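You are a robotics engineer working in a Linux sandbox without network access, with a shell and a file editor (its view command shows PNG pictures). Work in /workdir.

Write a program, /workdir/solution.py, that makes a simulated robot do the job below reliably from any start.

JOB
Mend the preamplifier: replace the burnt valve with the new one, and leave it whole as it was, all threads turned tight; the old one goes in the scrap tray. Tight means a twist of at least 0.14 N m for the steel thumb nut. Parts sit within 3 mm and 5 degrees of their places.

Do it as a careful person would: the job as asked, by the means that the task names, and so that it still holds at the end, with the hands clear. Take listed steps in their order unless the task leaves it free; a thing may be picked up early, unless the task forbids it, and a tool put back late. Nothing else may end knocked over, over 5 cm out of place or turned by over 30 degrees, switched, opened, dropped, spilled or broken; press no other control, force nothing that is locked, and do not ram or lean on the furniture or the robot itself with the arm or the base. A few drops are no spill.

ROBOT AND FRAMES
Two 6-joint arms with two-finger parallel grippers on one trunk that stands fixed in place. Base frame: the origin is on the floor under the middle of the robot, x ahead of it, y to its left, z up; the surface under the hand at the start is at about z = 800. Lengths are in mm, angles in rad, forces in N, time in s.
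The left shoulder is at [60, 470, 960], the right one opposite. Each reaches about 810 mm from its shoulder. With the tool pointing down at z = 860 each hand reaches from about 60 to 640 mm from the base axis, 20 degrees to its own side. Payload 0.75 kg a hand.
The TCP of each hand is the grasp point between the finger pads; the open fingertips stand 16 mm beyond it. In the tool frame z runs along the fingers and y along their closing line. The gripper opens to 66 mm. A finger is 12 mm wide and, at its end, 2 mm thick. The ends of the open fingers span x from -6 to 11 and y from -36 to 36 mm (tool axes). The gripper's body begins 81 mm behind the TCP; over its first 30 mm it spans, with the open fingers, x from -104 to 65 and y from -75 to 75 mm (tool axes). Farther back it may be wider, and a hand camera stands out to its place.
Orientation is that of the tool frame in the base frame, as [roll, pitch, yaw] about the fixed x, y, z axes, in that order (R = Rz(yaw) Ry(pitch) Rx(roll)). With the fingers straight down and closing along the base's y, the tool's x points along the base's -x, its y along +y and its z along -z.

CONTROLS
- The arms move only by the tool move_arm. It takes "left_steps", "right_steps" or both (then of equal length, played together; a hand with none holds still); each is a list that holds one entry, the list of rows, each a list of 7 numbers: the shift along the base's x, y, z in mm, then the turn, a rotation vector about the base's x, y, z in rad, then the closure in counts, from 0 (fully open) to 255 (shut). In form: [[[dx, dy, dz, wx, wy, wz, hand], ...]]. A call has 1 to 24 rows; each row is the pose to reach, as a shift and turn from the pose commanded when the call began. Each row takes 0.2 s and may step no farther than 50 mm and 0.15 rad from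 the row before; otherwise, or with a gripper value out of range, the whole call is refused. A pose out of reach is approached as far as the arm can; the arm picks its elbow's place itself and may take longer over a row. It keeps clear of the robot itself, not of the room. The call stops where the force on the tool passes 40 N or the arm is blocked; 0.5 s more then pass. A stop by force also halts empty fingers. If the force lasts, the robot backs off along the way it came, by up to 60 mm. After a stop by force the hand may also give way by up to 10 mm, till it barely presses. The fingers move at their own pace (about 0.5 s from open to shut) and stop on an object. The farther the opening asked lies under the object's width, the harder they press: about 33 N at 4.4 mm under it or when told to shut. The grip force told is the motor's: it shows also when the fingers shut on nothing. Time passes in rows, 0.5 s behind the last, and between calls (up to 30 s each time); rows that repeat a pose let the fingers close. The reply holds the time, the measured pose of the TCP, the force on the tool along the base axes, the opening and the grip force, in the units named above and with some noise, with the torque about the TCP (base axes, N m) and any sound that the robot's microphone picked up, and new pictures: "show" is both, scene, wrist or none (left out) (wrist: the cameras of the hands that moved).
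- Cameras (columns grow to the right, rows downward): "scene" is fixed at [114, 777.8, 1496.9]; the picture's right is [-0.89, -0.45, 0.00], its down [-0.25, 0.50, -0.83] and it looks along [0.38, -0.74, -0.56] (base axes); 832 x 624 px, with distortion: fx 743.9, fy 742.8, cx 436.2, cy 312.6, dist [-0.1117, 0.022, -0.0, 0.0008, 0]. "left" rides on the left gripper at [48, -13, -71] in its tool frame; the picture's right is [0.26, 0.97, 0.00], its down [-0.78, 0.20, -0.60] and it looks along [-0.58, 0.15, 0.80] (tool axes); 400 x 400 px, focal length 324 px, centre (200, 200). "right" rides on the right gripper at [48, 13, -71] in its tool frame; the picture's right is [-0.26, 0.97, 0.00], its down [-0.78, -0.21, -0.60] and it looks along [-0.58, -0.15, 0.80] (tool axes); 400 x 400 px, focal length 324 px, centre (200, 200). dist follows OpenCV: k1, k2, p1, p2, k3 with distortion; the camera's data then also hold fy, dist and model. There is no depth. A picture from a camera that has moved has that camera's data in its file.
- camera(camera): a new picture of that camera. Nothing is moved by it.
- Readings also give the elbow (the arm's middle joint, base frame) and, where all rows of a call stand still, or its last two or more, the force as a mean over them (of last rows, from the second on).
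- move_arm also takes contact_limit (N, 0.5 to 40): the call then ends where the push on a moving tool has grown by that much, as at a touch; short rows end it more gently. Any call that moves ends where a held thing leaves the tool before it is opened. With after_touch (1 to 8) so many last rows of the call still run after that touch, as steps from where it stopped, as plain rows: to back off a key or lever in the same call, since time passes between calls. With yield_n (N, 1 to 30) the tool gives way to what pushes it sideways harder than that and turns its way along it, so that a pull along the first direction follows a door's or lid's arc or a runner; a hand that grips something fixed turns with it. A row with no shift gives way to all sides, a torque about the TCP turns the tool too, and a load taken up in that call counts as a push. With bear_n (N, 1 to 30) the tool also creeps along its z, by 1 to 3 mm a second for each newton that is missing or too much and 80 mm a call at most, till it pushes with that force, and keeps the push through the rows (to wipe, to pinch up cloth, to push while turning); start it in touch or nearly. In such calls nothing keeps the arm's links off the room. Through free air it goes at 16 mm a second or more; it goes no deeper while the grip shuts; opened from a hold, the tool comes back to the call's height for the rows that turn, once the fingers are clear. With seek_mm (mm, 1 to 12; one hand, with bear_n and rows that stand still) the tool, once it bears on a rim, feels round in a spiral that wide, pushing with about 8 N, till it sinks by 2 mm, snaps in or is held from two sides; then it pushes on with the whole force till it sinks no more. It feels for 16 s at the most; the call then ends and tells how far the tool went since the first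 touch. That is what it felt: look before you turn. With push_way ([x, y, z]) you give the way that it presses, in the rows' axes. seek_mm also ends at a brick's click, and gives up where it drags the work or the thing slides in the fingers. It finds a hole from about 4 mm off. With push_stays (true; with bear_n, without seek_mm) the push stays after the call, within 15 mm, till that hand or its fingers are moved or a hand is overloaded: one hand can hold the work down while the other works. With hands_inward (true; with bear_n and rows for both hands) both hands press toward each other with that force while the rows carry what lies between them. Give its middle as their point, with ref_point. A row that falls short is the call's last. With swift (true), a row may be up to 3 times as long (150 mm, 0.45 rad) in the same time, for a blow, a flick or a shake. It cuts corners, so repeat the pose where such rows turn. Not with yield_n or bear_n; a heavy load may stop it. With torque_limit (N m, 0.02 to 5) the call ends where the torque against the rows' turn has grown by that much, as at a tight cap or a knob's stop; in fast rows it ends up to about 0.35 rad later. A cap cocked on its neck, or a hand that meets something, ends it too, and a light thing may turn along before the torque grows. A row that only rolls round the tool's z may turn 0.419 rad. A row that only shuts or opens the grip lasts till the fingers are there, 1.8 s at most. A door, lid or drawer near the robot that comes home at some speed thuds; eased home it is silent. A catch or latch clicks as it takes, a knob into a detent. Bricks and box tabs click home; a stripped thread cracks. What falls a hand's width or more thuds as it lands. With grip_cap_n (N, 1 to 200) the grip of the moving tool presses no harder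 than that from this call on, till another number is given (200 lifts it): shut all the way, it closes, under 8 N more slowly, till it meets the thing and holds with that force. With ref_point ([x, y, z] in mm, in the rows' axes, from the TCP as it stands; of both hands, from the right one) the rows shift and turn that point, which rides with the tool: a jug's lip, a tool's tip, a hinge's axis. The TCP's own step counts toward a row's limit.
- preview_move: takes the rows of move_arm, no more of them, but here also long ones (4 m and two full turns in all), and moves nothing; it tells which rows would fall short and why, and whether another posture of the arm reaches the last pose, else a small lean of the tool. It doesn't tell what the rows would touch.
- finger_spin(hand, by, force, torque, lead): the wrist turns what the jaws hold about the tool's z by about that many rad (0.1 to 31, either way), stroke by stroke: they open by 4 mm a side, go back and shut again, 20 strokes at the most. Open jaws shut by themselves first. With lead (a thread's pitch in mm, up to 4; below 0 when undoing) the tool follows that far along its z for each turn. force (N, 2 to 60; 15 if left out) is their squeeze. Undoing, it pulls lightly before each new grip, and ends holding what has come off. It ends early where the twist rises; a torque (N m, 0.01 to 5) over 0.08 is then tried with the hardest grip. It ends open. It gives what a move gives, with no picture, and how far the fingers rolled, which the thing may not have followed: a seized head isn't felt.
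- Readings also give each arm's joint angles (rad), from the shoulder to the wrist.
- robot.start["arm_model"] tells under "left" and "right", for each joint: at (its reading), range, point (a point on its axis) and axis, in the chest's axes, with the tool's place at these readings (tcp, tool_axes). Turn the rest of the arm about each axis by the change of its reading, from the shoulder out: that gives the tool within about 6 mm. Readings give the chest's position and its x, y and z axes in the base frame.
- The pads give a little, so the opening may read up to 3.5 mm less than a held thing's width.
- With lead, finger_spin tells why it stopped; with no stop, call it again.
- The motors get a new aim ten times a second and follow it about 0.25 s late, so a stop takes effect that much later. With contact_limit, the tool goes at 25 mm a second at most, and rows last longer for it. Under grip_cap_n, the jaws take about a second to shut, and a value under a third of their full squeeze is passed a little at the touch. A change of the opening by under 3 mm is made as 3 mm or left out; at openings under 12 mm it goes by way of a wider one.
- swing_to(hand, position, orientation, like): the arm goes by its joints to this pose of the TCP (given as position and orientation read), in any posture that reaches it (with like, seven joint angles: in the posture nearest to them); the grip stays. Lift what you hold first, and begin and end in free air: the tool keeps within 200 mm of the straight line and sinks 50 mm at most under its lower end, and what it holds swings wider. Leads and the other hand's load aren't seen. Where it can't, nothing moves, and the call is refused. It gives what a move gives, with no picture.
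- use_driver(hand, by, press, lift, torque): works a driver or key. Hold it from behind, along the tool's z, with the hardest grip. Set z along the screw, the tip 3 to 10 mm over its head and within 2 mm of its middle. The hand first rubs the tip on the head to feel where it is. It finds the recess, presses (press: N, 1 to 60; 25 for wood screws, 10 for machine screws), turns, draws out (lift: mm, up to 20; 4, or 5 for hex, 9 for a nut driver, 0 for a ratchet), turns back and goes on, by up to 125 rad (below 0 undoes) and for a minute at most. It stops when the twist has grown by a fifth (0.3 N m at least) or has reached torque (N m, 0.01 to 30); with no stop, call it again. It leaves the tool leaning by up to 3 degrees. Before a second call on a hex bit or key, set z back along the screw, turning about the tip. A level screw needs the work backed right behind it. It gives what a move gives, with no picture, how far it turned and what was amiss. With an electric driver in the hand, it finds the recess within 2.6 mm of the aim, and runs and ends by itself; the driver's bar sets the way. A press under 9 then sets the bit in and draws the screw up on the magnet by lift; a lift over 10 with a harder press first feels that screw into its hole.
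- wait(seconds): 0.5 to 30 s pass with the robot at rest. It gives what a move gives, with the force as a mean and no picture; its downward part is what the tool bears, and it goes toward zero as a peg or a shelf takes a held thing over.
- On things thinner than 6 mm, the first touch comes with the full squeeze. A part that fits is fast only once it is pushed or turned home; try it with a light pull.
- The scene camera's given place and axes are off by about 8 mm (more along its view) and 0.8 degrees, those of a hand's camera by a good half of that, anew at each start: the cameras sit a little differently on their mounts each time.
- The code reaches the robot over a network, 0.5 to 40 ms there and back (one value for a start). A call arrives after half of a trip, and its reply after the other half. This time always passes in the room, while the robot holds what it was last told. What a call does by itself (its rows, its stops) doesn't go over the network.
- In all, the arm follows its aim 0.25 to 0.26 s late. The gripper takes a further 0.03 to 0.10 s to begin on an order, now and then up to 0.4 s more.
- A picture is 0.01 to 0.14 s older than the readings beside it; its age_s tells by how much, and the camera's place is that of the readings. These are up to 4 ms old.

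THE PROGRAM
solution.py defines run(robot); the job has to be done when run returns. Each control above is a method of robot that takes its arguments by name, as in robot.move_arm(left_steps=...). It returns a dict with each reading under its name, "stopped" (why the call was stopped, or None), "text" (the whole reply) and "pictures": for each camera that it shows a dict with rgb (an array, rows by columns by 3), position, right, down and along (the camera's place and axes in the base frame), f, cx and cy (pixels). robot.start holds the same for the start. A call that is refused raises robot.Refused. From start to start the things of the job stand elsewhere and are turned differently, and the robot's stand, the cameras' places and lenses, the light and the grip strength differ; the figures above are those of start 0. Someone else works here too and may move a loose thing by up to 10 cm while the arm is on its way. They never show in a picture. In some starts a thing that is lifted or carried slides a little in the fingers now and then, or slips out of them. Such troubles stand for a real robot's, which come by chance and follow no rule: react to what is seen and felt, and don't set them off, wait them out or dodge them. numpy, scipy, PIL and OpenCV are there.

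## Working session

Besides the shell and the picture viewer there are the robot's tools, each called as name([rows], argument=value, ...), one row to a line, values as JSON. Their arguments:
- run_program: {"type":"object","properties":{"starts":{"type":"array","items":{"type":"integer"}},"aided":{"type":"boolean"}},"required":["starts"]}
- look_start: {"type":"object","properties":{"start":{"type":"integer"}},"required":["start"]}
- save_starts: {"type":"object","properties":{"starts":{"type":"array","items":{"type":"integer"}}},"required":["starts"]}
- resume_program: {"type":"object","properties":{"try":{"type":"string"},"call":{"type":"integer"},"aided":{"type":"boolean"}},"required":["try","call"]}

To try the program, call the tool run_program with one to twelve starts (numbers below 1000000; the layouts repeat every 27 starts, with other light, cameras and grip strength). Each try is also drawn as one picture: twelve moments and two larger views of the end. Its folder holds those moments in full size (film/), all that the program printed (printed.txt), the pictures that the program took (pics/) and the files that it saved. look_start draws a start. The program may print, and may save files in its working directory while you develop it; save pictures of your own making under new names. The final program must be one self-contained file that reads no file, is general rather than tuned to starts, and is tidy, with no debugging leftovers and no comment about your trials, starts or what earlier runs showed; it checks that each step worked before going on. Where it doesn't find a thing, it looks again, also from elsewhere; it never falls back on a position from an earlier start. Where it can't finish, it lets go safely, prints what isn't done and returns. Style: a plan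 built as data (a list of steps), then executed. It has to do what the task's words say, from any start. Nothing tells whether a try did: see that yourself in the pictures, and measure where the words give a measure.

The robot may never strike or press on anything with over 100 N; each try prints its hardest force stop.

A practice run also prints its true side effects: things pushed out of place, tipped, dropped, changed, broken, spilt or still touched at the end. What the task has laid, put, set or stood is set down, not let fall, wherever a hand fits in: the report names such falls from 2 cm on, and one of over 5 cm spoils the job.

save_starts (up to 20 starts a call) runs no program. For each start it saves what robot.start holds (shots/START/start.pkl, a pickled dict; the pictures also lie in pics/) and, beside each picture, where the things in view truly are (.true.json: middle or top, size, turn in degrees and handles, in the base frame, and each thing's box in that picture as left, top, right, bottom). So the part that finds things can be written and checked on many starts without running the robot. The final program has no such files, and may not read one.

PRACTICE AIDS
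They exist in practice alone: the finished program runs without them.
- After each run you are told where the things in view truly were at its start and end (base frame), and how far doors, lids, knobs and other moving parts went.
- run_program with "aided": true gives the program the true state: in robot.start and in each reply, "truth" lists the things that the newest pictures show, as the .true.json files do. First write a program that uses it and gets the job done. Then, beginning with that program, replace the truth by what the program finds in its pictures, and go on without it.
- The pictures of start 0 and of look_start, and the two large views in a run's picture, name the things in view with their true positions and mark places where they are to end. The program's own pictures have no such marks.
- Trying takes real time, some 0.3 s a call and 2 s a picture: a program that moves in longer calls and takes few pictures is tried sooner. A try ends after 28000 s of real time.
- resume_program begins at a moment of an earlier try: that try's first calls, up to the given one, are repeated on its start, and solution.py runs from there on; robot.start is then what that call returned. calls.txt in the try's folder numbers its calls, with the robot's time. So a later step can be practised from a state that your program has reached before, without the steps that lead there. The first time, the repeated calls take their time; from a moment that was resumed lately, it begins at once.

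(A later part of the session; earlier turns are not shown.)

run_program(starts=[110,114,115,116,117,118,119,120], aided=true)

```text
start 110: the program ran to its end; ended at 1065 s after 617 calls; force stops 0; side effects: none; picture: runs/062_start110/film.png
truly, at the start (base frame, mm): valve guard middle [440.0, 165.0, 933.0], turned -90.0 degrees; tall valve middle [440.0, 215.0, 898.0], turned -90.0 degrees; tall valve middle [440.0, 115.0, 898.0], turned -90.0 degrees; new valve middle [360.0, -45.0, 846.0], turned 90.0 degrees; screening can middle [440.0, 165.0, 891.0], turned -90.0 degrees; steel thumb nut middle [440.0, 255.0, 949.0], turned -90.0 degrees; steel thumb nut middle [440.0, 75.0, 949.0], turned -90.0 degrees; scrap tray top [469.0, -42.0, 819.0], turned -40.0 degrees; preamplifier chassis middle [464.0, 165.0, 884.0], turned -90.0 degrees; repair board middle [430.0, 195.0, 813.0], turned -90.0 degrees; scrap tray middle [469.0, -42.0, 828.0], turned -40.0 degrees
truly, at the end (base frame, mm): valve guard middle [444.0, 414.0, 823.0], turned -90.0 degrees; tall valve middle [440.0, 215.0, 898.0], turned -90.0 degrees; tall valve middle [440.0, 115.0, 898.0], turned -90.0 degrees; new valve middle [360.0, -45.0, 846.0], turned 90.0 degrees; screening can middle [440.0, 165.0, 891.0], turned -90.0 degrees; steel thumb nut middle [381.0, 349.0, 822.0], turned 53.0 degrees; steel thumb nut middle [382.0, 478.0, 822.0], turned 22.0 degrees; scrap tray top [469.0, -42.0, 819.0], turned -40.0 degrees; repair board middle [430.0, 195.0, 813.0], turned -90.0 degrees; preamplifier chassis middle [464.0, 165.0, 884.0], turned -90.0 degrees; preamplifier leaflet middle [695.0, 314.0, 933.0], turned -89.0 degrees; loan card middle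 [630.0, 600.0, 801.0], turned -180.0 degrees; map sheet middle [400.0, -530.0, 800.0], its own corners [[505.0, -381.0, 800.0], [295.0, -381.0, 800.0], [295.0, -678.0, 800.0], [505.0, -678.0, 800.0]], 100% lying open; rubber stamp middle [770.0, 610.0, 839.0], turned 90.0 degrees; ink pad middle [669.0, 730.0, 808.0], turned -90.0 degrees
DONE
calls 617 time 1064.6 real 1274

start 114: the program ran to its end; ended at 985 s after 622 calls; force stops 0; side effects: none; picture: runs/062_start114/film.png
truly, at the start (base frame, mm): valve guard middle [390.0, 65.0, 933.0], turned -90.0 degrees; tall valve middle [390.0, 115.0, 898.0], turned -90.0 degrees; tall valve middle [390.0, 15.0, 898.0], turned -90.0 degrees; new valve middle [310.0, -145.0, 846.0], turned 90.0 degrees; screening can middle [390.0, 65.0, 891.0], turned -90.0 degrees; steel thumb nut middle [390.0, 155.0, 949.0], turned -90.0 degrees; steel thumb nut middle [390.0, -25.0, 949.0], turned -90.0 degrees; scrap tray top [405.0, -128.0, 819.0], turned -164.0 degrees; preamplifier chassis middle [414.0, 65.0, 884.0], turned -90.0 degrees; scrap tray middle [405.0, -128.0, 828.0], turned -164.0 degrees; repair board middle [380.0, 95.0, 813.0], turned -90.0 degrees
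truly, at the end (base frame, mm): valve guard middle [391.0, 318.0, 823.0], turned -89.0 degrees; tall valve middle [389.0, 116.0, 898.0], turned -89.0 degrees; tall valve middle [391.0, 16.0, 898.0], turned -89.0 degrees; new valve middle [310.0, -145.0, 846.0], turned 90.0 degrees; screening can middle [390.0, 66.0, 891.0], turned -89.0 degrees; steel thumb nut middle [326.0, 253.0, 822.0], turned 37.0 degrees; steel thumb nut middle [298.0, -43.0, 822.0], turned 113.0 degrees; scrap tray top [405.0, -128.0, 819.0], turned -164.0 degrees; repair board middle [380.0, 95.0, 813.0], turned -90.0 degrees; preamplifier chassis middle [414.0, 67.0, 884.0], turned -89.0 degrees; preamplifier leaflet middle [647.0, 218.0, 933.0], turned -93.0 degrees; loan card middle [580.0, 500.0, 801.0], turned -180.0 degrees; ink pad middle [620.0, 630.0, 808.0], turned -90.0 degrees; rubber stamp middle [720.0, 510.0, 839.0], turned 90.0 degrees; map sheet middle [350.0, -630.0, 800.0], its own corners [[455.0, -481.0, 800.0], [245.0, -481.0, 800.0], [245.0, -778.0, 800.0], [455.0, -778.0, 800.0]], 100% lying open; scrap tray middle [405.0, -128.0, 828.0], turned -164.0 degrees
DONE
calls 622 time 985.5 real 1190

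start 115: the program ran to its end; ended at 1028 s after 613 calls; force stops 0; side effects: none; picture: runs/062_start115/film.png
truly, at the start (base frame, mm): valve guard middle [440.0, 165.0, 933.0], turned -90.0 degrees; tall valve middle [440.0, 215.0, 898.0], turned -90.0 degrees; tall valve middle [440.0, 115.0, 898.0], turned -90.0 degrees; new valve middle [360.0, -45.0, 846.0], turned 90.0 degrees; screening can middle [440.0, 165.0, 891.0], turned -90.0 degrees; steel thumb nut middle [440.0, 255.0, 949.0], turned -90.0 degrees; steel thumb nut middle [440.0, 75.0, 949.0], turned -90.0 degrees; scrap tray top [490.0, -55.0, 819.0], turned 90.0 degrees; scrap tray middle [490.0, -55.0, 828.0], turned 90.0 degrees; preamplifier chassis middle [464.0, 165.0, 884.0], turned -90.0 degrees; repair board middle [430.0, 195.0, 813.0], turned -90.0 degrees
truly, at the end (base frame, mm): valve guard middle [445.0, 414.0, 823.0], turned -90.0 degrees; steel thumb nut middle [383.0, 349.0, 822.0], turned 52.0 degrees; steel thumb nut middle [382.0, 480.0, 822.0], turned 22.0 degrees; repair board middle [430.0, 195.0, 813.0], turned -90.0 degrees; preamplifier leaflet middle [680.0, 330.0, 933.0], turned -90.0 degrees; preamplifier chassis middle [464.0, 165.0, 884.0], turned -90.0 degrees; loan card middle [630.0, 600.0, 801.0], turned -180.0 degrees; map sheet middle [400.0, -530.0, 800.0], its own corners [[505.0, -381.0, 800.0], [295.0, -381.0, 800.0], [295.0, -678.0, 800.0], [505.0, -678.0, 800.0]], 100% lying open; rubber stamp middle [770.0, 610.0, 839.0], turned 90.0 degrees; ink pad middle [670.0, 730.0, 808.0], turned -90.0 degrees
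DONE
calls 613 time 1028.3 real 1257

start 116: the program ran to its end; ended at 745 s after 445 calls; force stops 0; side effects: none; picture: runs/062_start116/film.png
truly, at the start (base frame, mm): valve guard middle [390.0, 215.0, 933.0], turned -90.0 degrees; tall valve middle [390.0, 265.0, 898.0], turned -90.0 degrees; tall valve middle [390.0, 165.0, 898.0], turned -90.0 degrees; new valve middle [310.0, 5.0, 846.0], turned 90.0 degrees; screening can middle [390.0, 215.0, 891.0], turned -90.0 degrees; steel thumb nut middle [390.0, 305.0, 949.0], turned -90.0 degrees; steel thumb nut middle [390.0, 125.0, 949.0], turned -90.0 degrees; burnt valve middle [390.0, 215.0, 889.0], turned -90.0 degrees; scrap tray top [440.0, -5.0, 819.0], turned 90.0 degrees; preamplifier chassis middle [414.0, 215.0, 884.0], turned -90.0 degrees; repair board middle [380.0, 245.0, 813.0], turned -90.0 degrees; preamplifier leaflet middle [648.0, 356.0, 933.0], turned -95.0 degrees; map sheet middle [350.0, -480.0, 800.0], its own corners [[455.0, -331.0, 800.0], [245.0, -331.0, 800.0], [245.0, -628.0, 800.0], [455.0, -628.0, 800.0]], 100% lying open; scrap tray middle [440.0, -5.0, 828.0], turned 90.0 degrees; magnifying glass middle [585.0, -565.0, 809.0], turned 177.0 degrees
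truly, at the end (base frame, mm): valve guard middle [379.0, 282.0, 922.0], turned -102.0 degrees; tall valve middle [387.0, 268.0, 898.0], turned -91.0 degrees; tall valve middle [385.0, 168.0, 898.0], turned -91.0 degrees; new valve middle [310.0, 5.0, 846.0], turned 90.0 degrees; screening can middle [386.0, 218.0, 891.0], turned -91.0 degrees; steel thumb nut middle [325.0, 401.0, 822.0], turned 37.0 degrees; steel thumb nut middle [325.0, 534.0, 822.0], turned -100.0 degrees; burnt valve middle [386.0, 218.0, 889.0], turned -91.0 degrees; scrap tray top [440.0, -5.0, 819.0], turned 90.0 degrees; map sheet middle [350.0, -480.0, 800.0], its own corners [[455.0, -331.0, 800.0], [245.0, -331.0, 800.0], [245.0, -628.0, 800.0], [455.0, -628.0, 800.0]], 100% lying open; preamplifier chassis middle [410.0, 217.0, 884.0], turned -91.0 degrees; repair board middle [380.0, 245.0, 813.0], turned -90.0 degrees; preamplifier leaflet middle [648.0, 356.0, 933.0], turned -95.0 degrees; magnifying glass middle [585.0, -565.0, 809.0], turned 177.0 degrees; box tag middle [600.0, -435.0, 800.0], turned -95.0 degrees
take_off guard: no hand can get at the guard
take_off guard: no hand can get at the guard
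take_off guard: no hand can get at the guard
guard in 22 lost at [ -1.  13. 990.] true [([-8.0, 64.0, 922.0], 67)] FAILED 28 -> [([-8.0, 64.0, 922.0], 67)]
DONE
calls 445 time 745.0 real 928

start 117: the program ran to its end; ended at 1032 s after 642 calls; force stops 0; side effects: none; picture: runs/062_start117/film.png
truly, at the start (base frame, mm): valve guard middle [390.0, 215.0, 933.0], turned -90.0 degrees; tall valve middle [390.0, 265.0, 898.0], turned -90.0 degrees; tall valve middle [390.0, 165.0, 898.0], turned -90.0 degrees; new valve middle [310.0, 5.0, 846.0], turned 90.0 degrees; screening can middle [390.0, 215.0, 891.0], turned -90.0 degrees; steel thumb nut middle [390.0, 305.0, 949.0], turned -90.0 degrees; steel thumb nut middle [390.0, 125.0, 949.0], turned -90.0 degrees; burnt valve middle [390.0, 215.0, 889.0], turned -90.0 degrees; scrap tray top [297.0, -91.0, 819.0], turned -76.0 degrees; map sheet middle [350.0, -480.0, 800.0], its own corners [[455.0, -331.0, 800.0], [245.0, -331.0, 800.0], [245.0, -628.0, 800.0], [455.0, -628.0, 800.0]], 100% lying open; preamplifier chassis middle [414.0, 215.0, 884.0], turned -90.0 degrees; repair board middle [380.0, 245.0, 813.0], turned -90.0 degrees; magnifying glass middle [585.0, -565.0, 809.0], turned 177.0 degrees
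truly, at the end (base frame, mm): valve guard middle [400.0, 466.0, 823.0], turned -90.0 degrees; tall valve middle [392.0, 265.0, 898.0], turned -90.0 degrees; tall valve middle [392.0, 165.0, 898.0], turned -90.0 degrees; new valve middle [310.0, 5.0, 846.0], turned 90.0 degrees; screening can middle [392.0, 215.0, 891.0], turned -90.0 degrees; steel thumb nut middle [336.0, 403.0, 822.0], turned 37.0 degrees; steel thumb nut middle [339.0, 533.0, 822.0], turned 35.0 degrees; scrap tray top [297.0, -91.0, 819.0], turned -76.0 degrees; repair board middle [380.0, 245.0, 813.0], turned -90.0 degrees; preamplifier leaflet middle [644.0, 380.0, 933.0], turned -93.0 degrees; preamplifier chassis middle [417.0, 215.0, 884.0], turned -90.0 degrees; loan card middle [580.0, 650.0, 801.0], turned -180.0 degrees; map sheet middle [350.0, -480.0, 800.0], its own corners [[455.0, -331.0, 800.0], [245.0, -331.0, 800.0], [245.0, -628.0, 800.0], [455.0, -628.0, 800.0]], 100% lying open; ink pad middle [620.0, 780.0, 808.0], turned -90.0 degrees; magnifying glass middle [585.0, -565.0, 809.0], turned 177.0 degrees; box tag middle [600.0, -435.0, 800.0], turned -95.0 degrees
put_on guard: the guard catches on the way down
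DONE
calls 642 time 1031.6 real 1236

start 118: the program ran to its end; ended at 1102 s after 656 calls; force stops 0; side effects: valve guard was dropped, not set down; picture: runs/062_start118/film.png
truly, at the start (base frame, mm): valve guard middle [390.0, 115.0, 933.0], turned -90.0 degrees; tall valve middle [390.0, 165.0, 898.0], turned -90.0 degrees; tall valve middle [390.0, 65.0, 898.0], turned -90.0 degrees; new valve middle [310.0, -95.0, 846.0], turned 90.0 degrees; screening can middle [390.0, 115.0, 891.0], turned -90.0 degrees; steel thumb nut middle [390.0, 205.0, 949.0], turned -90.0 degrees; steel thumb nut middle [390.0, 25.0, 949.0], turned -90.0 degrees; burnt valve middle [390.0, 115.0, 889.0], turned -90.0 degrees; scrap tray top [440.0, -105.0, 819.0], turned 90.0 degrees; preamplifier chassis middle [414.0, 115.0, 884.0], turned -90.0 degrees; repair board middle [380.0, 145.0, 813.0], turned -90.0 degrees; scrap tray middle [440.0, -105.0, 828.0], turned 90.0 degrees; preamplifier leaflet middle [643.0, 260.0, 933.0], turned -89.0 degrees
truly, at the end (base frame, mm): valve guard middle [393.0, 364.0, 823.0], turned -90.0 degrees; tall valve middle [388.0, 166.0, 898.0], turned -91.0 degrees; new valve middle [310.0, -95.0, 846.0], turned 90.0 degrees; steel thumb nut middle [328.0, 299.0, 822.0], turned 52.0 degrees; steel thumb nut middle [331.0, 430.0, 822.0], turned -113.0 degrees; repair board middle [380.0, 145.0, 813.0], turned -90.0 degrees; preamplifier chassis middle [412.0, 116.0, 884.0], turned -91.0 degrees; preamplifier leaflet middle [643.0, 260.0, 933.0], turned -89.0 degrees; loan card middle [580.0, 550.0, 801.0], turned -180.0 degrees; map sheet middle [350.0, -580.0, 800.0], its own corners [[455.0, -431.0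, 800.0], [245.0, -431.0, 800.0], [245.0, -728.0, 800.0], [455.0, -728.0, 800.0]], 100% lying open; rubber stamp middle [720.0, 560.0, 839.0], turned 90.0 degrees; ink pad middle [620.0, 680.0, 808.0], turned -90.0 degrees; box tag middle [600.0, -460.0, 800.0], turned -86.0 degrees
put_on guard: the guard catches on the way down
put_on guard: the guard catches on the way down
put_on guard: stopped in row 4 (left hand): the held thing left the tool; the commanded pose is now the measured one
DONE
calls 656 time 1102.2 real 1324

start 119: the program ran to its end; ended at 1483 s after 606 calls; force stops 0; side effects: none; picture: runs/062_start119/film.png
truly, at the start (base frame, mm): valve guard middle [440.0, 115.0, 933.0], turned -90.0 degrees; tall valve middle [440.0, 165.0, 898.0], turned -90.0 degrees; tall valve middle [440.0, 65.0, 898.0], turned -90.0 degrees; new valve middle [360.0, -95.0, 846.0], turned 90.0 degrees; screening can middle [440.0, 115.0, 891.0], turned -90.0 degrees; steel thumb nut middle [440.0, 205.0, 949.0], turned -90.0 degrees; steel thumb nut middle [440.0, 25.0, 949.0], turned -90.0 degrees; scrap tray top [450.0, -100.0, 819.0], turned -20.0 degrees; preamplifier chassis middle [464.0, 115.0, 884.0], turned -90.0 degrees; repair board middle [430.0, 145.0, 813.0], turned -90.0 degrees; scrap tray middle [450.0, -100.0, 828.0], turned -20.0 degrees; preamplifier leaflet middle [688.0, 248.0, 933.0], turned -91.0 degrees
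truly, at the end (base frame, mm): valve guard middle [453.0, 146.0, 921.0], turned -87.0 degrees; tall valve middle [444.0, 164.0, 898.0], turned -91.0 degrees; tall valve middle [444.0, 64.0, 898.0], turned -91.0 degrees; new valve middle [360.0, -95.0, 846.0], turned 90.0 degrees; screening can middle [444.0, 114.0, 891.0], turned -91.0 degrees; steel thumb nut middle [388.0, 300.0, 822.0], turned 51.0 degrees; steel thumb nut middle [390.0, 427.0, 822.0], turned 49.0 degrees; map sheet middle [400.0, -580.0, 800.0], its own corners [[505.0, -431.0, 800.0], [295.0, -431.0, 800.0], [295.0, -728.0, 800.0], [505.0, -728.0, 800.0]], 100% lying open
take_off guard: the guard is nowhere to be seen
take_off guard: the guard is nowhere to be seen
take_off guard: the guard is nowhere to be seen
guard out 7 lost at [  3.  74. 982.] true [([8.0, 32.0, 921.0], 53)] FAILED 163 -> [([8.0, 32.0, 921.0], 53)]
DONE
calls 606 time 1482.7 real 1776

start 120: the program ran to its end; ended at 969 s after 587 calls; force stops 0; side effects: none; picture: runs/062_start120/film.png
truly, at the start (base frame, mm): valve guard middle [390.0, 115.0, 933.0], turned -90.0 degrees; tall valve middle [390.0, 165.0, 898.0], turned -90.0 degrees; tall valve middle [390.0, 65.0, 898.0], turned -90.0 degrees; new valve middle [310.0, -95.0, 846.0], turned 90.0 degrees; screening can middle [390.0, 115.0, 891.0], turned -90.0 degrees; steel thumb nut middle [390.0, 205.0, 949.0], turned -90.0 degrees; steel thumb nut middle [390.0, 25.0, 949.0], turned -90.0 degrees; scrap tray top [417.0, -103.0, 819.0], turned 114.0 degrees; preamplifier chassis middle [414.0, 115.0, 884.0], turned -90.0 degrees; scrap tray middle [417.0, -103.0, 828.0], turned 114.0 degrees; repair board middle [380.0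, 145.0, 813.0], turned -90.0 degrees; preamplifier leaflet middle [630.0, 280.0, 933.0], turned -90.0 degrees
truly, at the end (base frame, mm): valve guard middle [397.0, 368.0, 823.0], turned -91.0 degrees; tall valve middle [390.0, 166.0, 898.0], turned -91.0 degrees; tall valve middle [388.0, 66.0, 898.0], turned -91.0 degrees; screening can middle [389.0, 116.0, 891.0], turned -91.0 degrees; steel thumb nut middle [328.0, 301.0, 822.0], turned 37.0 degrees; steel thumb nut middle [330.0, 433.0, 822.0], turned -113.0 degrees; repair board middle [380.0, 145.0, 813.0], turned -90.0 degrees; preamplifier leaflet middle [630.0, 280.0, 933.0], turned -90.0 degrees; preamplifier chassis middle [413.0, 116.0, 884.0], turned -91.0 degrees; loan card middle [580.0, 550.0, 801.0], turned -180.0 degrees; map sheet middle [350.0, -580.0, 800.0], its own corners [[455.0, -431.0, 800.0], [245.0, -431.0, 800.0], [245.0, -728.0, 800.0], [455.0, -728.0, 800.0]], 100% lying open; rubber stamp middle [720.0, 560.0, 839.0], turned 90.0 degrees; box tag middle [600.0, -460.0, 800.0], turned -86.0 degrees
DONE
calls 587 time 969.0 real 1162
```

```bash
cd /workdir; ls; ls runs | tail -30; wc -l src/* mend.py; cat solution.py
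```

```text
__pycache__
arm.py
ba.py
build.sh
cal.py
dev.py
dev_solution.py
devrun.py
dims.py
e.py
e1.py
e2.py
e3.py
e4.py
ed.py
fin.py
fing.py
fuzz.py
fuzz2.py
fz.sh
hand_cams.pkl
id.pkl
kin.py
mend.py
model.py
mont.py
o1.txt
o2.txt
off.py
pics
plot.py
rep.py
res.sh
runs
sag.pkl
shots
sim1.py
sim2.py
sk.py
solution.py
src
src_043
src_059
src_before_search
start0
summ.py
t1.py
t10.py
t11.py
t2.py
t20.py
t21.py
t22.py
t23.py
t24.py
t25.py
t26.py
t27.py
t28.py
t29.py
t3.py
t30.py
t31.py
t32.py
t4.py
t40.py
t40h.py
t41.py
t42.py
t43.py
t44.py
t45.py
t46.py
t5.py
t50.py
t51.py
t52.py
t53.py
t54.py
t55.py
t56.py
t57.py
t58.py
t59.py
t6.py
t60.py
t61.py
t62.py
t7.py
t70.py
t71.py
t72.py
t73.py
t74.py
t75.py
t76.py
t77.py
t78.py
t79.py
t8.py
t80.py
t81.py
t82.py
t83.py
t84.py
t85.py
t86.py
t9.py
t90.py
t91.py
v
vis.py
zoom.py
059_start64
059_start65
059_start69
059_start71
059_start72
059_start75
059_start76
059_start79
060_start100
060_start101
060_start102
060_start103
060_start104
060_start105
060_start106
060_start107
061_start108
061_start109
061_start110
061_start111
061_start112
061_start113
062_start110
062_start114
062_start115
062_start116
062_start117
062_start118
062_start119
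062_start120
   109 src/10_geometry.py
   311 src/20_shapes.py
   347 src/30_vision.py
   397 src/40_arm.py
   760 src/50_job.py
  1924 mend.py
  3848 total
import sys; sys.path.insert(0,'/workdir')
def run(robot):
    import devrun,fuzz2,mend
    devrun.run(robot,attempts=3,script=fuzz2.make(mend.PLAN[:4],['guard']*4,[('put_on','guard'),('take_off','guard')],rows_from=((2,36),(0,24))))
```

```bash
cd /workdir; cat src/10_geometry.py src/20_shapes.py
```

```text
"""Mend the preamplifier: change its burnt valve and put every part back.

Places are given in the amplifier's frame: the origin is on the floor under the
middle socket, x runs from the front panel to the back, y to the left, z up (mm).
Each arm learns where it is in that frame from the edges that its camera sees.
"""
from dataclasses import dataclass, replace
from itertools import product

import cv2
import numpy as np
from numpy.linalg import inv, norm, solve
from scipy.linalg import block_diag, eigvalsh
from scipy.ndimage import gaussian_filter1d, maximum_filter1d
from scipy.spatial.transform import Rotation

PLAN = [
    ("find_work", "amplifier"),
    ("take_off", "left nut"),
    ("take_off", "right nut"),
    ("take_off", "guard"),
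    ("take_off", "can"),
    ("scrap", "burnt valve"),
    ("put_on", "new valve"),
    ("put_on", "can"),
    ("put_on", "guard"),
    ("put_on", "left nut"),
    ("put_on", "right nut"),
    ("inspect", "amplifier"),
]
# A nut that has fallen where it cannot be seen or reached is fetched with the guard off.
DETOURS = {
    ("take_off", "left nut"): [("take_off", "right nut"), ("take_off", "guard")],
    ("take_off", "right nut"): [("take_off", "guard")],
    ("put_on", "left nut"): [("take_off", "guard"), ("take_off", "left nut"), ("put_on", "guard")],
    ("put_on", "right nut"): [("take_off", "left nut"), ("take_off", "guard"), ("take_off", "right nut"),
                              ("put_on", "guard"), ("put_on", "left nut")],
}
ATTEMPTS = 6
DEG = np.pi / 180
YAWS = np.arange(-180, 180, 15) * DEG


class Mishap(Exception):
    """A step did not work out; it is begun anew from what can be seen."""


# ---------------------------------------------------------------- poses

def turned(vector):
    return Rotation.from_rotvec(vector).as_matrix()


def pose(position=(0, 0, 0), rotation=np.eye(3)):
    frame = np.eye(4)
    frame[:3, :3], frame[:3, 3] = rotation, position
    return frame


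def upright(x=0, y=0, z=0, yaw=0):
    return pose((x, y, z), turned((0, 0, yaw)))


def raised(frame, by):
    return pose((0, 0, by)) @ frame


def nudged(frame, step):
    """The frame shifted by step[:3] and turned on the spot by step[3:]."""
    return pose(frame[:3, 3] + step[:3], turned(step[3:]) @ frame[:3, :3])


def between(to, start):
    """The step that nudges `start` onto `to`."""
    turn = Rotation.from_matrix(to[:3, :3] @ start[:3, :3].T).as_rotvec()
    return np.r_[to[:3, 3] - start[:3, 3], turn]


def about(point, turn):
    rotation = turned(turn)
    return pose(point - rotation @ point, rotation)


def moved(frame, points):
    return np.asarray(points) @ frame[:3, :3].T + frame[:3, 3]


def unit(vectors):
    return vectors / np.maximum(norm(vectors, axis=-1, keepdims=True), 1e-9)


def heading(vector):
    return np.arctan2(vector[1], vector[0])


def lean_of(frame):
    return np.arccos(np.clip(frame[2, 2], -1, 1))


def slopes(function, size, step=1e-5):
    """The Jacobian of a function at zero."""
    origin = function(np.zeros(size))
    return np.stack([(function(step * way) - origin) / step for way in np.eye(size)], -1)


def spread(*sigmas):
    return np.diag(np.concatenate([np.atleast_1d(sigma) for sigma in sigmas]) ** 2.0)


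# ---------------------------------------------------------------- shapes

TABLE, BOARD = 800.0, 815.0
ANY = np.zeros(3)
BLUER = np.array([-1, 0, 1]) / np.sqrt(2)
LIGHTER = np.ones(3) / np.sqrt(3)


class Shape:
    """Edges to look for, and upright boxes and cylinders that hide or obstruct."""

    def __init__(self):
        self.edges = np.zeros((0, 9))       # point, direction, change of colour across it
        self.boxes = np.zeros((0, 6))       # low corner, high corner
        self.cylinders = np.zeros((0, 6))   # x, y, radius, bottom, top, points on each flank
        self.domes = np.zeros((0, 5))       # x, y, z of the base, radius, height

    def add(self, points, ways, change):
        rows = np.hstack(np.broadcast_arrays(points, ways, change))
        self.edges = np.vstack([self.edges, rows])

    def line(self, start, end, count, change=ANY):
        start, end = np.array(start, float), np.array(end, float)
        parts = (np.arange(count)[:, None] + 0.5) / count
        self.add(start + parts * (end - start), unit(end - start), change)

    def ring(self, x, y, z, radius, count=40, change=ANY):
        angles = np.arange(count) * 2 * np.pi / count
        out = np.c_[np.cos(angles), np.sin(angles), 0 * angles]
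        self.add((x, y, z) + radius * out, np.cross((0, 0, 1), out), change)

    def box(self, xs, ys, zs):
        self.boxes = np.vstack([self.boxes, np.sort([xs, ys, zs]).T.ravel()])

    def cylinder(self, x, y, radius, bottom, top, flank=0):
        self.cylinders = np.vstack([self.cylinders, (x, y, radius, bottom, top, flank)])

    def dome(self, x, y, z, radius, height):
        self.domes = np.vstack([self.domes, (x, y, z, radius, height)])

    def include(self, other, frame):
        """Add another shape that stands square to this one."""
        self.add(moved(frame, other.edges[:, :3]), other.edges[:, 3:6] @ frame[:3, :3].T, other.edges[:, 6:])
        for box in other.boxes:
            self.box(*moved(frame, box.reshape(2, 3)).T)
        for x, y, radius, bottom, top, flank in other.cylinders:
            x, y, z = moved(frame, (x, y, 0))
            self.cylinder(x, y, radius, bottom + z, top + z, flank)
        for dome in other.domes:
            self.dome(*moved(frame, dome[:3]), *dome[3:])
        return self

    def corners(self):
        return [list(product(*box.reshape(2, 3).T)) for box in self.boxes]

    def edges_from(self, eye):
        """The edges, with the outlines of cylinders and domes as seen from the eye."""
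        seen = Shape()
        for x, y, radius, bottom, top, count in self.cylinders[self.cylinders[:, 5] > 0]:
            way = eye[:2] - (x, y)
            half = np.arccos(min(1, radius / max(norm(way), 1e-6)))
            for angle in (heading(way) - half, heading(way) + half):
                spot = (x + radius * np.cos(angle), y + radius * np.sin(angle))
                seen.line((*spot, bottom), (*spot, top), int(count))
        angles = (np.arange(20)[:, None] + 0.5) * np.pi / 20
        for *centre, radius, height in self.domes:
            scale = np.array([radius, radius, height])
            way = (eye - centre) / scale
            sight, depth = unit(way), 1 / max(norm(way), 1.01)
            aside = unit(np.cross((1e-6, 0, 1), sight))
            halves = ((np.cross(aside, (0, 0, 1)), 0), (np.cross(sight, aside), depth))   # near base, far limb
            for out, inset in halves:
                arc = inset * sight + np.sqrt(1 - inset ** 2) * (np.cos(angles) * aside + np.sin(angles) * out)
                seen.add(centre + scale * arc, unit(scale * (np.cos(angles) * out - np.sin(angles) * aside)), ANY)
        return np.vstack([self.edges, seen.edges])

    def hides(self, points, eye, slack=0.25):
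        """Which points have a solid between them and the eye."""
        start, ray = points[:, None], (eye - points)[:, None] + 1e-9
        near = (self.boxes[:, :3] + slack - start) / ray
        far = (self.boxes[:, 3:] - slack - start) / ray
        enter, leave = np.minimum(near, far).max(-1), np.maximum(near, far).min(-1)
        hidden = (np.maximum(enter, 0) < np.minimum(leave, 1)).any(1)
        offset = start[..., :2] - self.cylinders[:, :2]
        a, b = (ray[..., :2] ** 2).sum(-1), (offset * ray[..., :2]).sum(-1)
        c = (offset ** 2).sum(-1) - (self.cylinders[:, 2] - slack) ** 2
        root = np.sqrt(np.maximum(b * b - a * c, 0))
        near = (self.cylinders[:, 3] + slack - start[..., 2]) / ray[..., 2]
        far = (self.cylinders[:, 4] - slack - start[..., 2]) / ray[..., 2]
        enter = np.maximum((-b - root) / a, np.minimum(near, far))
        leave = np.minimum((-b + root) / a, np.maximum(near, far))
        return hidden | (np.maximum(enter, 0) < np.minimum(leave, 1)).any(1)

    def gaps(self, points):
        """How near each point is to each solid, or to the space under it."""
        flat, z = points[:, None, :2], points[:, None, 2]
        beside = np.maximum(self.boxes[:, :2] - flat, flat - self.boxes[:, 3:5])
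        aside = np.hstack([norm(np.maximum(beside, 0), axis=-1),
                           norm(flat - self.cylinders[:, :2], axis=-1) - self.cylinders[:, 2]])
        above = z - np.r_[self.boxes[:, 5], self.cylinders[:, 4]]
        return np.hypot(np.maximum(aside, 0), np.maximum(above, 0))

    def tops(self, points):
        """The height of the highest box under each point."""
        flat = points[:, None, :2]
        over = ((flat > self.boxes[:, :2] - 4) & (flat < self.boxes[:, 3:5] + 4)).all(-1)
        return np.where(over, self.boxes[:, 5], -TABLE).max(1, initial=-TABLE)


def chassis_shape():
    shape, plate, cheek = Shape(), 859.4, 860.5
    shape.box((-44, 105), (-110, 110), (BOARD, plate))
    shape.line((-44, 110, plate), (-44, -110, plate), 90, BLUER)
    shape.line((105, -110, plate), (105, 110, plate), 70, BLUER)
    shape.box((61, 102), (-42, 42), (plate, 909))                       # transformer
    shape.cylinder(0, 0, 11.65, plate, 866.7)                           # socket
    shape.ring(0, 0, 866.7, 11.65)
    shape.ring(0, 0, 866.7, 6.45, 30)
    for side in (-1, 1):
        inner, outer = 110 * side, 119.8 * side
        shape.box((-46, 106.5), (inner, outer), (BOARD, cheek))         # wooden cheek
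        shape.line((-44, inner, cheek), (105, inner, cheek), 60, -side * BLUER)
        shape.line((-46, outer, cheek), (106.5, outer, cheek), 60)
        shape.line((-46, outer, BOARD), (106.5, outer, BOARD), 30)
        for x, y in ((-46, inner), (-46, outer), (106.5, outer)):
            shape.line((x, y, BOARD + 3), (x, y, cheek - 2), 14)
        shape.box((-57, -44), (66 * side, 86 * side), (829, 849))       # knob
        shape.cylinder(80.5, 78 * side, 13.3, plate, 901.8)             # capacitor
        shape.ring(80.5, 78 * side, 901.8, 13.3, 32)
        shape.cylinder(0, 90 * side, 4.6, plate, 940, 20)               # post and its stud
        shape.cylinder(0, 90 * side, 2.5, 940, 953)
        for radius, top in ((10.7, 922), (8, 929), (4, 933)):           # tall valve
            shape.cylinder(0, 50 * side, radius, plate, top)
    return shape


def guard_shape():
    shape, top = Shape(), 16.8
    for side in (-1, 1):
        shape.box((75 * side, 105 * side), (-25.9, 25.9), (top - 1.5, top))
        shape.box((-75, 75), (23 * side, 26 * side), (0.5, top))
        shape.line((105 * side, -25.9, top), (105 * side, 25.9, top), 20)
        shape.line((75 * side, -23, top), (75 * side, 23, top), 16)
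        shape.line((-105, 25.9 * side, top), (105, 25.9 * side, top), 64)
        shape.line((-75, 26 * side, 0.5), (75, 26 * side, 0.5), 50)
    for x in 13.2 * np.arange(-5, 6):
        shape.box((x - 3, x + 3), (-23, 23), (15.5, 17))
        for side in (-3, 3):
            shape.line((x + side, -23, 17), (x + side, 23, 17), 5)
    return shape


def nut_shape():
    shape = Shape()
    shape.cylinder(0, 0, 11, 4.3, 14, 5)
    shape.ring(0, 0, 14, 11)
    shape.ring(0, 0, 4.3, 11.1)
    shape.cylinder(0, 0, 7, 0, 4.3, 2)              # boss
    shape.ring(0, 0, 0, 7, 12)
    for z in (0, 14):
        shape.ring(0, 0, z, 2.4, 28)
    return shape


def can_shape():
    shape = Shape()
    shape.cylinder(0, 0, 14.2, 0, 60, 16)
    shape.ring(0, 0, 60, 14.2)
    shape.ring(0, 0, 60, 5.9, 20)
    shape.ring(0, 0, 0, 14.2)
    shape.ring(0, 0, 0, 12.8, 20)
    return shape


def valve_shape(clear):
    shape = Shape()
    for angle in np.arange(10) * np.pi / 5:         # pins
        shape.line(*(moved(upright(yaw=angle), (5.9, 0, z)) for z in (1, 7)), 3)
    shape.cylinder(0, 0, 10, 8.4, 9.2)              # foot of the glass
    shape.ring(0, 0, 8.9, 10.25, 24)
    shape.dome(0, 0, 43.2, 10.1, 6.2)
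    shape.cylinder(0, 0, 1.4, 48, 53, 3)            # pip
    shape.ring(0, 0, 53, 1, 8)
    if clear:
        shape.cylinder(0, 0, 10.1, 39.6, 43.2, 3)   # silvered cap
        shape.cylinder(0, 0, 5, 15, 40)             # electrodes between two mica discs
        shape.cylinder(0, 0, 8, 15, 15.5)
        shape.ring(0, 0, 15.35, 9.06, 40)
        shape.ring(0, 0, 36.4, 8.72, 36)
    else:
        shape.cylinder(0, 0, 10.15, 8.9, 43.2, 14)
    return shape


def holder_shape():
    shape = Shape()
    shape.cylinder(0, 0, 19.9, 0, 12)
    shape.ring(0, 0, 12, 19.9, 60)
    shape.ring(0, 0, 0, 19.9, 60)
    return shape


def tray_shape():
    shape = Shape()
    shape.box((-55, 55), (-42.5, 42.5), (0, 3))
    for side in (-1, 1):
        shape.box((52 * side, 55 * side), (-42.5, 42.5), (0, 26))
        shape.box((-55, 55), (39.5 * side, 42.5 * side), (0, 26))
    return shape


def stand_shape():
    shape = Shape()
    shape.box((-400, 215), (-900, 900), (0, 840))       # with the berth that the robot gives it
    return shape


def bench_shape():
    shape = Shape()
    shape.box((-155, 135), (-310, 370), (TABLE, BOARD))
    shape.box((-160, 500), (-900, 900), (0, TABLE))
    for rise in range(0, 265, 38):                  # the leaflet leans back on its stand
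        shape.box((138 + 0.73 * rise, 380), (-90, 390), (TABLE, TABLE + rise + 38))
    return shape


@dataclass
class Kind:
    """What the hand has to know of a part; heights count from its foot."""
    shape: Shape
    fixing: str     # "thread", "plug" or "rest"
    height: float
    pinch: float    # height at which the pads take it
    width: float    # the gripper's reading when it holds the part
    opening: float  # the gripper's opening on the way to and from it
    draw: float     # how far it has to move straight up to get clear of its seat
    mouth: float    # height over its seat at which the close fit begins
    sink: float     # how far it sinks into that under a light push, at the least
    porch: tuple    # x and greatest y of the place by way of which it leaves and enters the amplifier
    rim: float = 0      # how far aside of its seat it can be set down on the rim
    crown: float = 0    # height of the top on which fingertips can press
    leans: tuple = (0, 90, 180)     # at which it can come to rest, in degrees
    round: bool = True


NUT = Kind(nut_shape(), "thread", 14, 12, 20.2, 31, 11, 11, 3, (0, 150), rim=5, leans=(0, 47, 90, 180))
GUARD = Kind(guard_shape(), "rest", 17, 12, 51.2, 66, 13, 12.7, 4, (5, 250), leans=(0,), round=False)
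CAN = Kind(can_shape(), "plug", 60, 46, 27.1, 44, 55, 7.2, 3, (-75, 0), crown=60)
OLD_VALVE = Kind(valve_shape(clear=False), "plug", 53, 34, 19.1, 34, 8, 7.4, 1.3, (-70, 0))
NEW_VALVE = Kind(valve_shape(clear=True), "plug", 53, 24, 19.1, 30, 8, 7.4, 1.3, (-70, 0), rim=5, crown=51)


@dataclass
class Thing:
    name: str
    shape: Shape
    place: np.ndarray
    state: str = "loose"        # or "mounted", "placed" (not yet fast), "held", "lost", "fallen", "scrapped"
    kind: Kind = None
    seat: np.ndarray = None     # where a part belongs

    def points(self, place=np.eye(4)):
        """Points all over a part, if it were at that place."""
        rims = [(x + radius * np.cos(angle), y + radius * np.sin(angle), z)
                for x, y, radius, *ends, _ in self.shape.cylinders for z in ends for angle in YAWS[::2]]
        return moved(place, np.vstack([self.shape.edges[::3, :3], *rims, (0, 0, 0)]))

    def middle(self, place):
        return moved(place, (0, 0, self.kind.height / 2))

    def resting(self, x, y, level, yaw=0, lean=0):
        """A part's place with its middle over that point of a level surface."""
        place = upright(x, y, 0, yaw) @ pose(rotation=turned((0, lean, 0))) @ upright(z=-self.kind.height / 2)
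        return raised(place, level - self.points(place)[:, 2].min())

    def settled(self, place, level):
        """The nearest place in which a part can rest on a level surface."""
        lean = min(self.kind.leans, key=lambda lean: abs(lean * DEG - lean_of(place)))
        yaw = heading(place[:, 2]) if lean % 180 else heading(place[:, 1]) - np.pi / 2
        return self.resting(*self.middle(place)[:2], level, yaw, lean * DEG)

    def off_seat(self, place):
        return norm(place[:2, 3] - self.seat[:2, 3])

    def is_near_seat(self, place):
        return lean_of(place) < 8 * DEG and self.off_seat(place) < 3.5 and abs(place[2, 3] - self.seat[2, 3]) < 7.5

    def flipped(self, place):
        """The place with foot and top changed over."""
        return place @ pose((0, 0, self.kind.height), turned((0, np.pi, 0)))


def things_of_the_job():
    def part(name, kind, seat):
        return Thing(name, kind.shape, seat, "mounted", kind, seat)

    socket = upright(0, 0, 862)
    things = [
        Thing("amplifier", chassis_shape(), upright(), "mounted"),
        part("left nut", NUT, upright(0, 90, 942)),
        part("right nut", NUT, upright(0, -90, 942)),
        part("guard", GUARD, upright(0, 0, 925, -np.pi / 2)),
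        part("can", CAN, upright(0, 0, 861)),
        part("burnt valve", OLD_VALVE, socket),
        Thing("new valve", NEW_VALVE.shape, upright(-80, -210, BOARD + 5), "loose", NEW_VALVE, socket),
        Thing("holder", holder_shape(), upright(-80, -210, BOARD)),
        Thing("bench", bench_shape(), upright()),
    ]
    return {thing.name: thing for thing in things}
```

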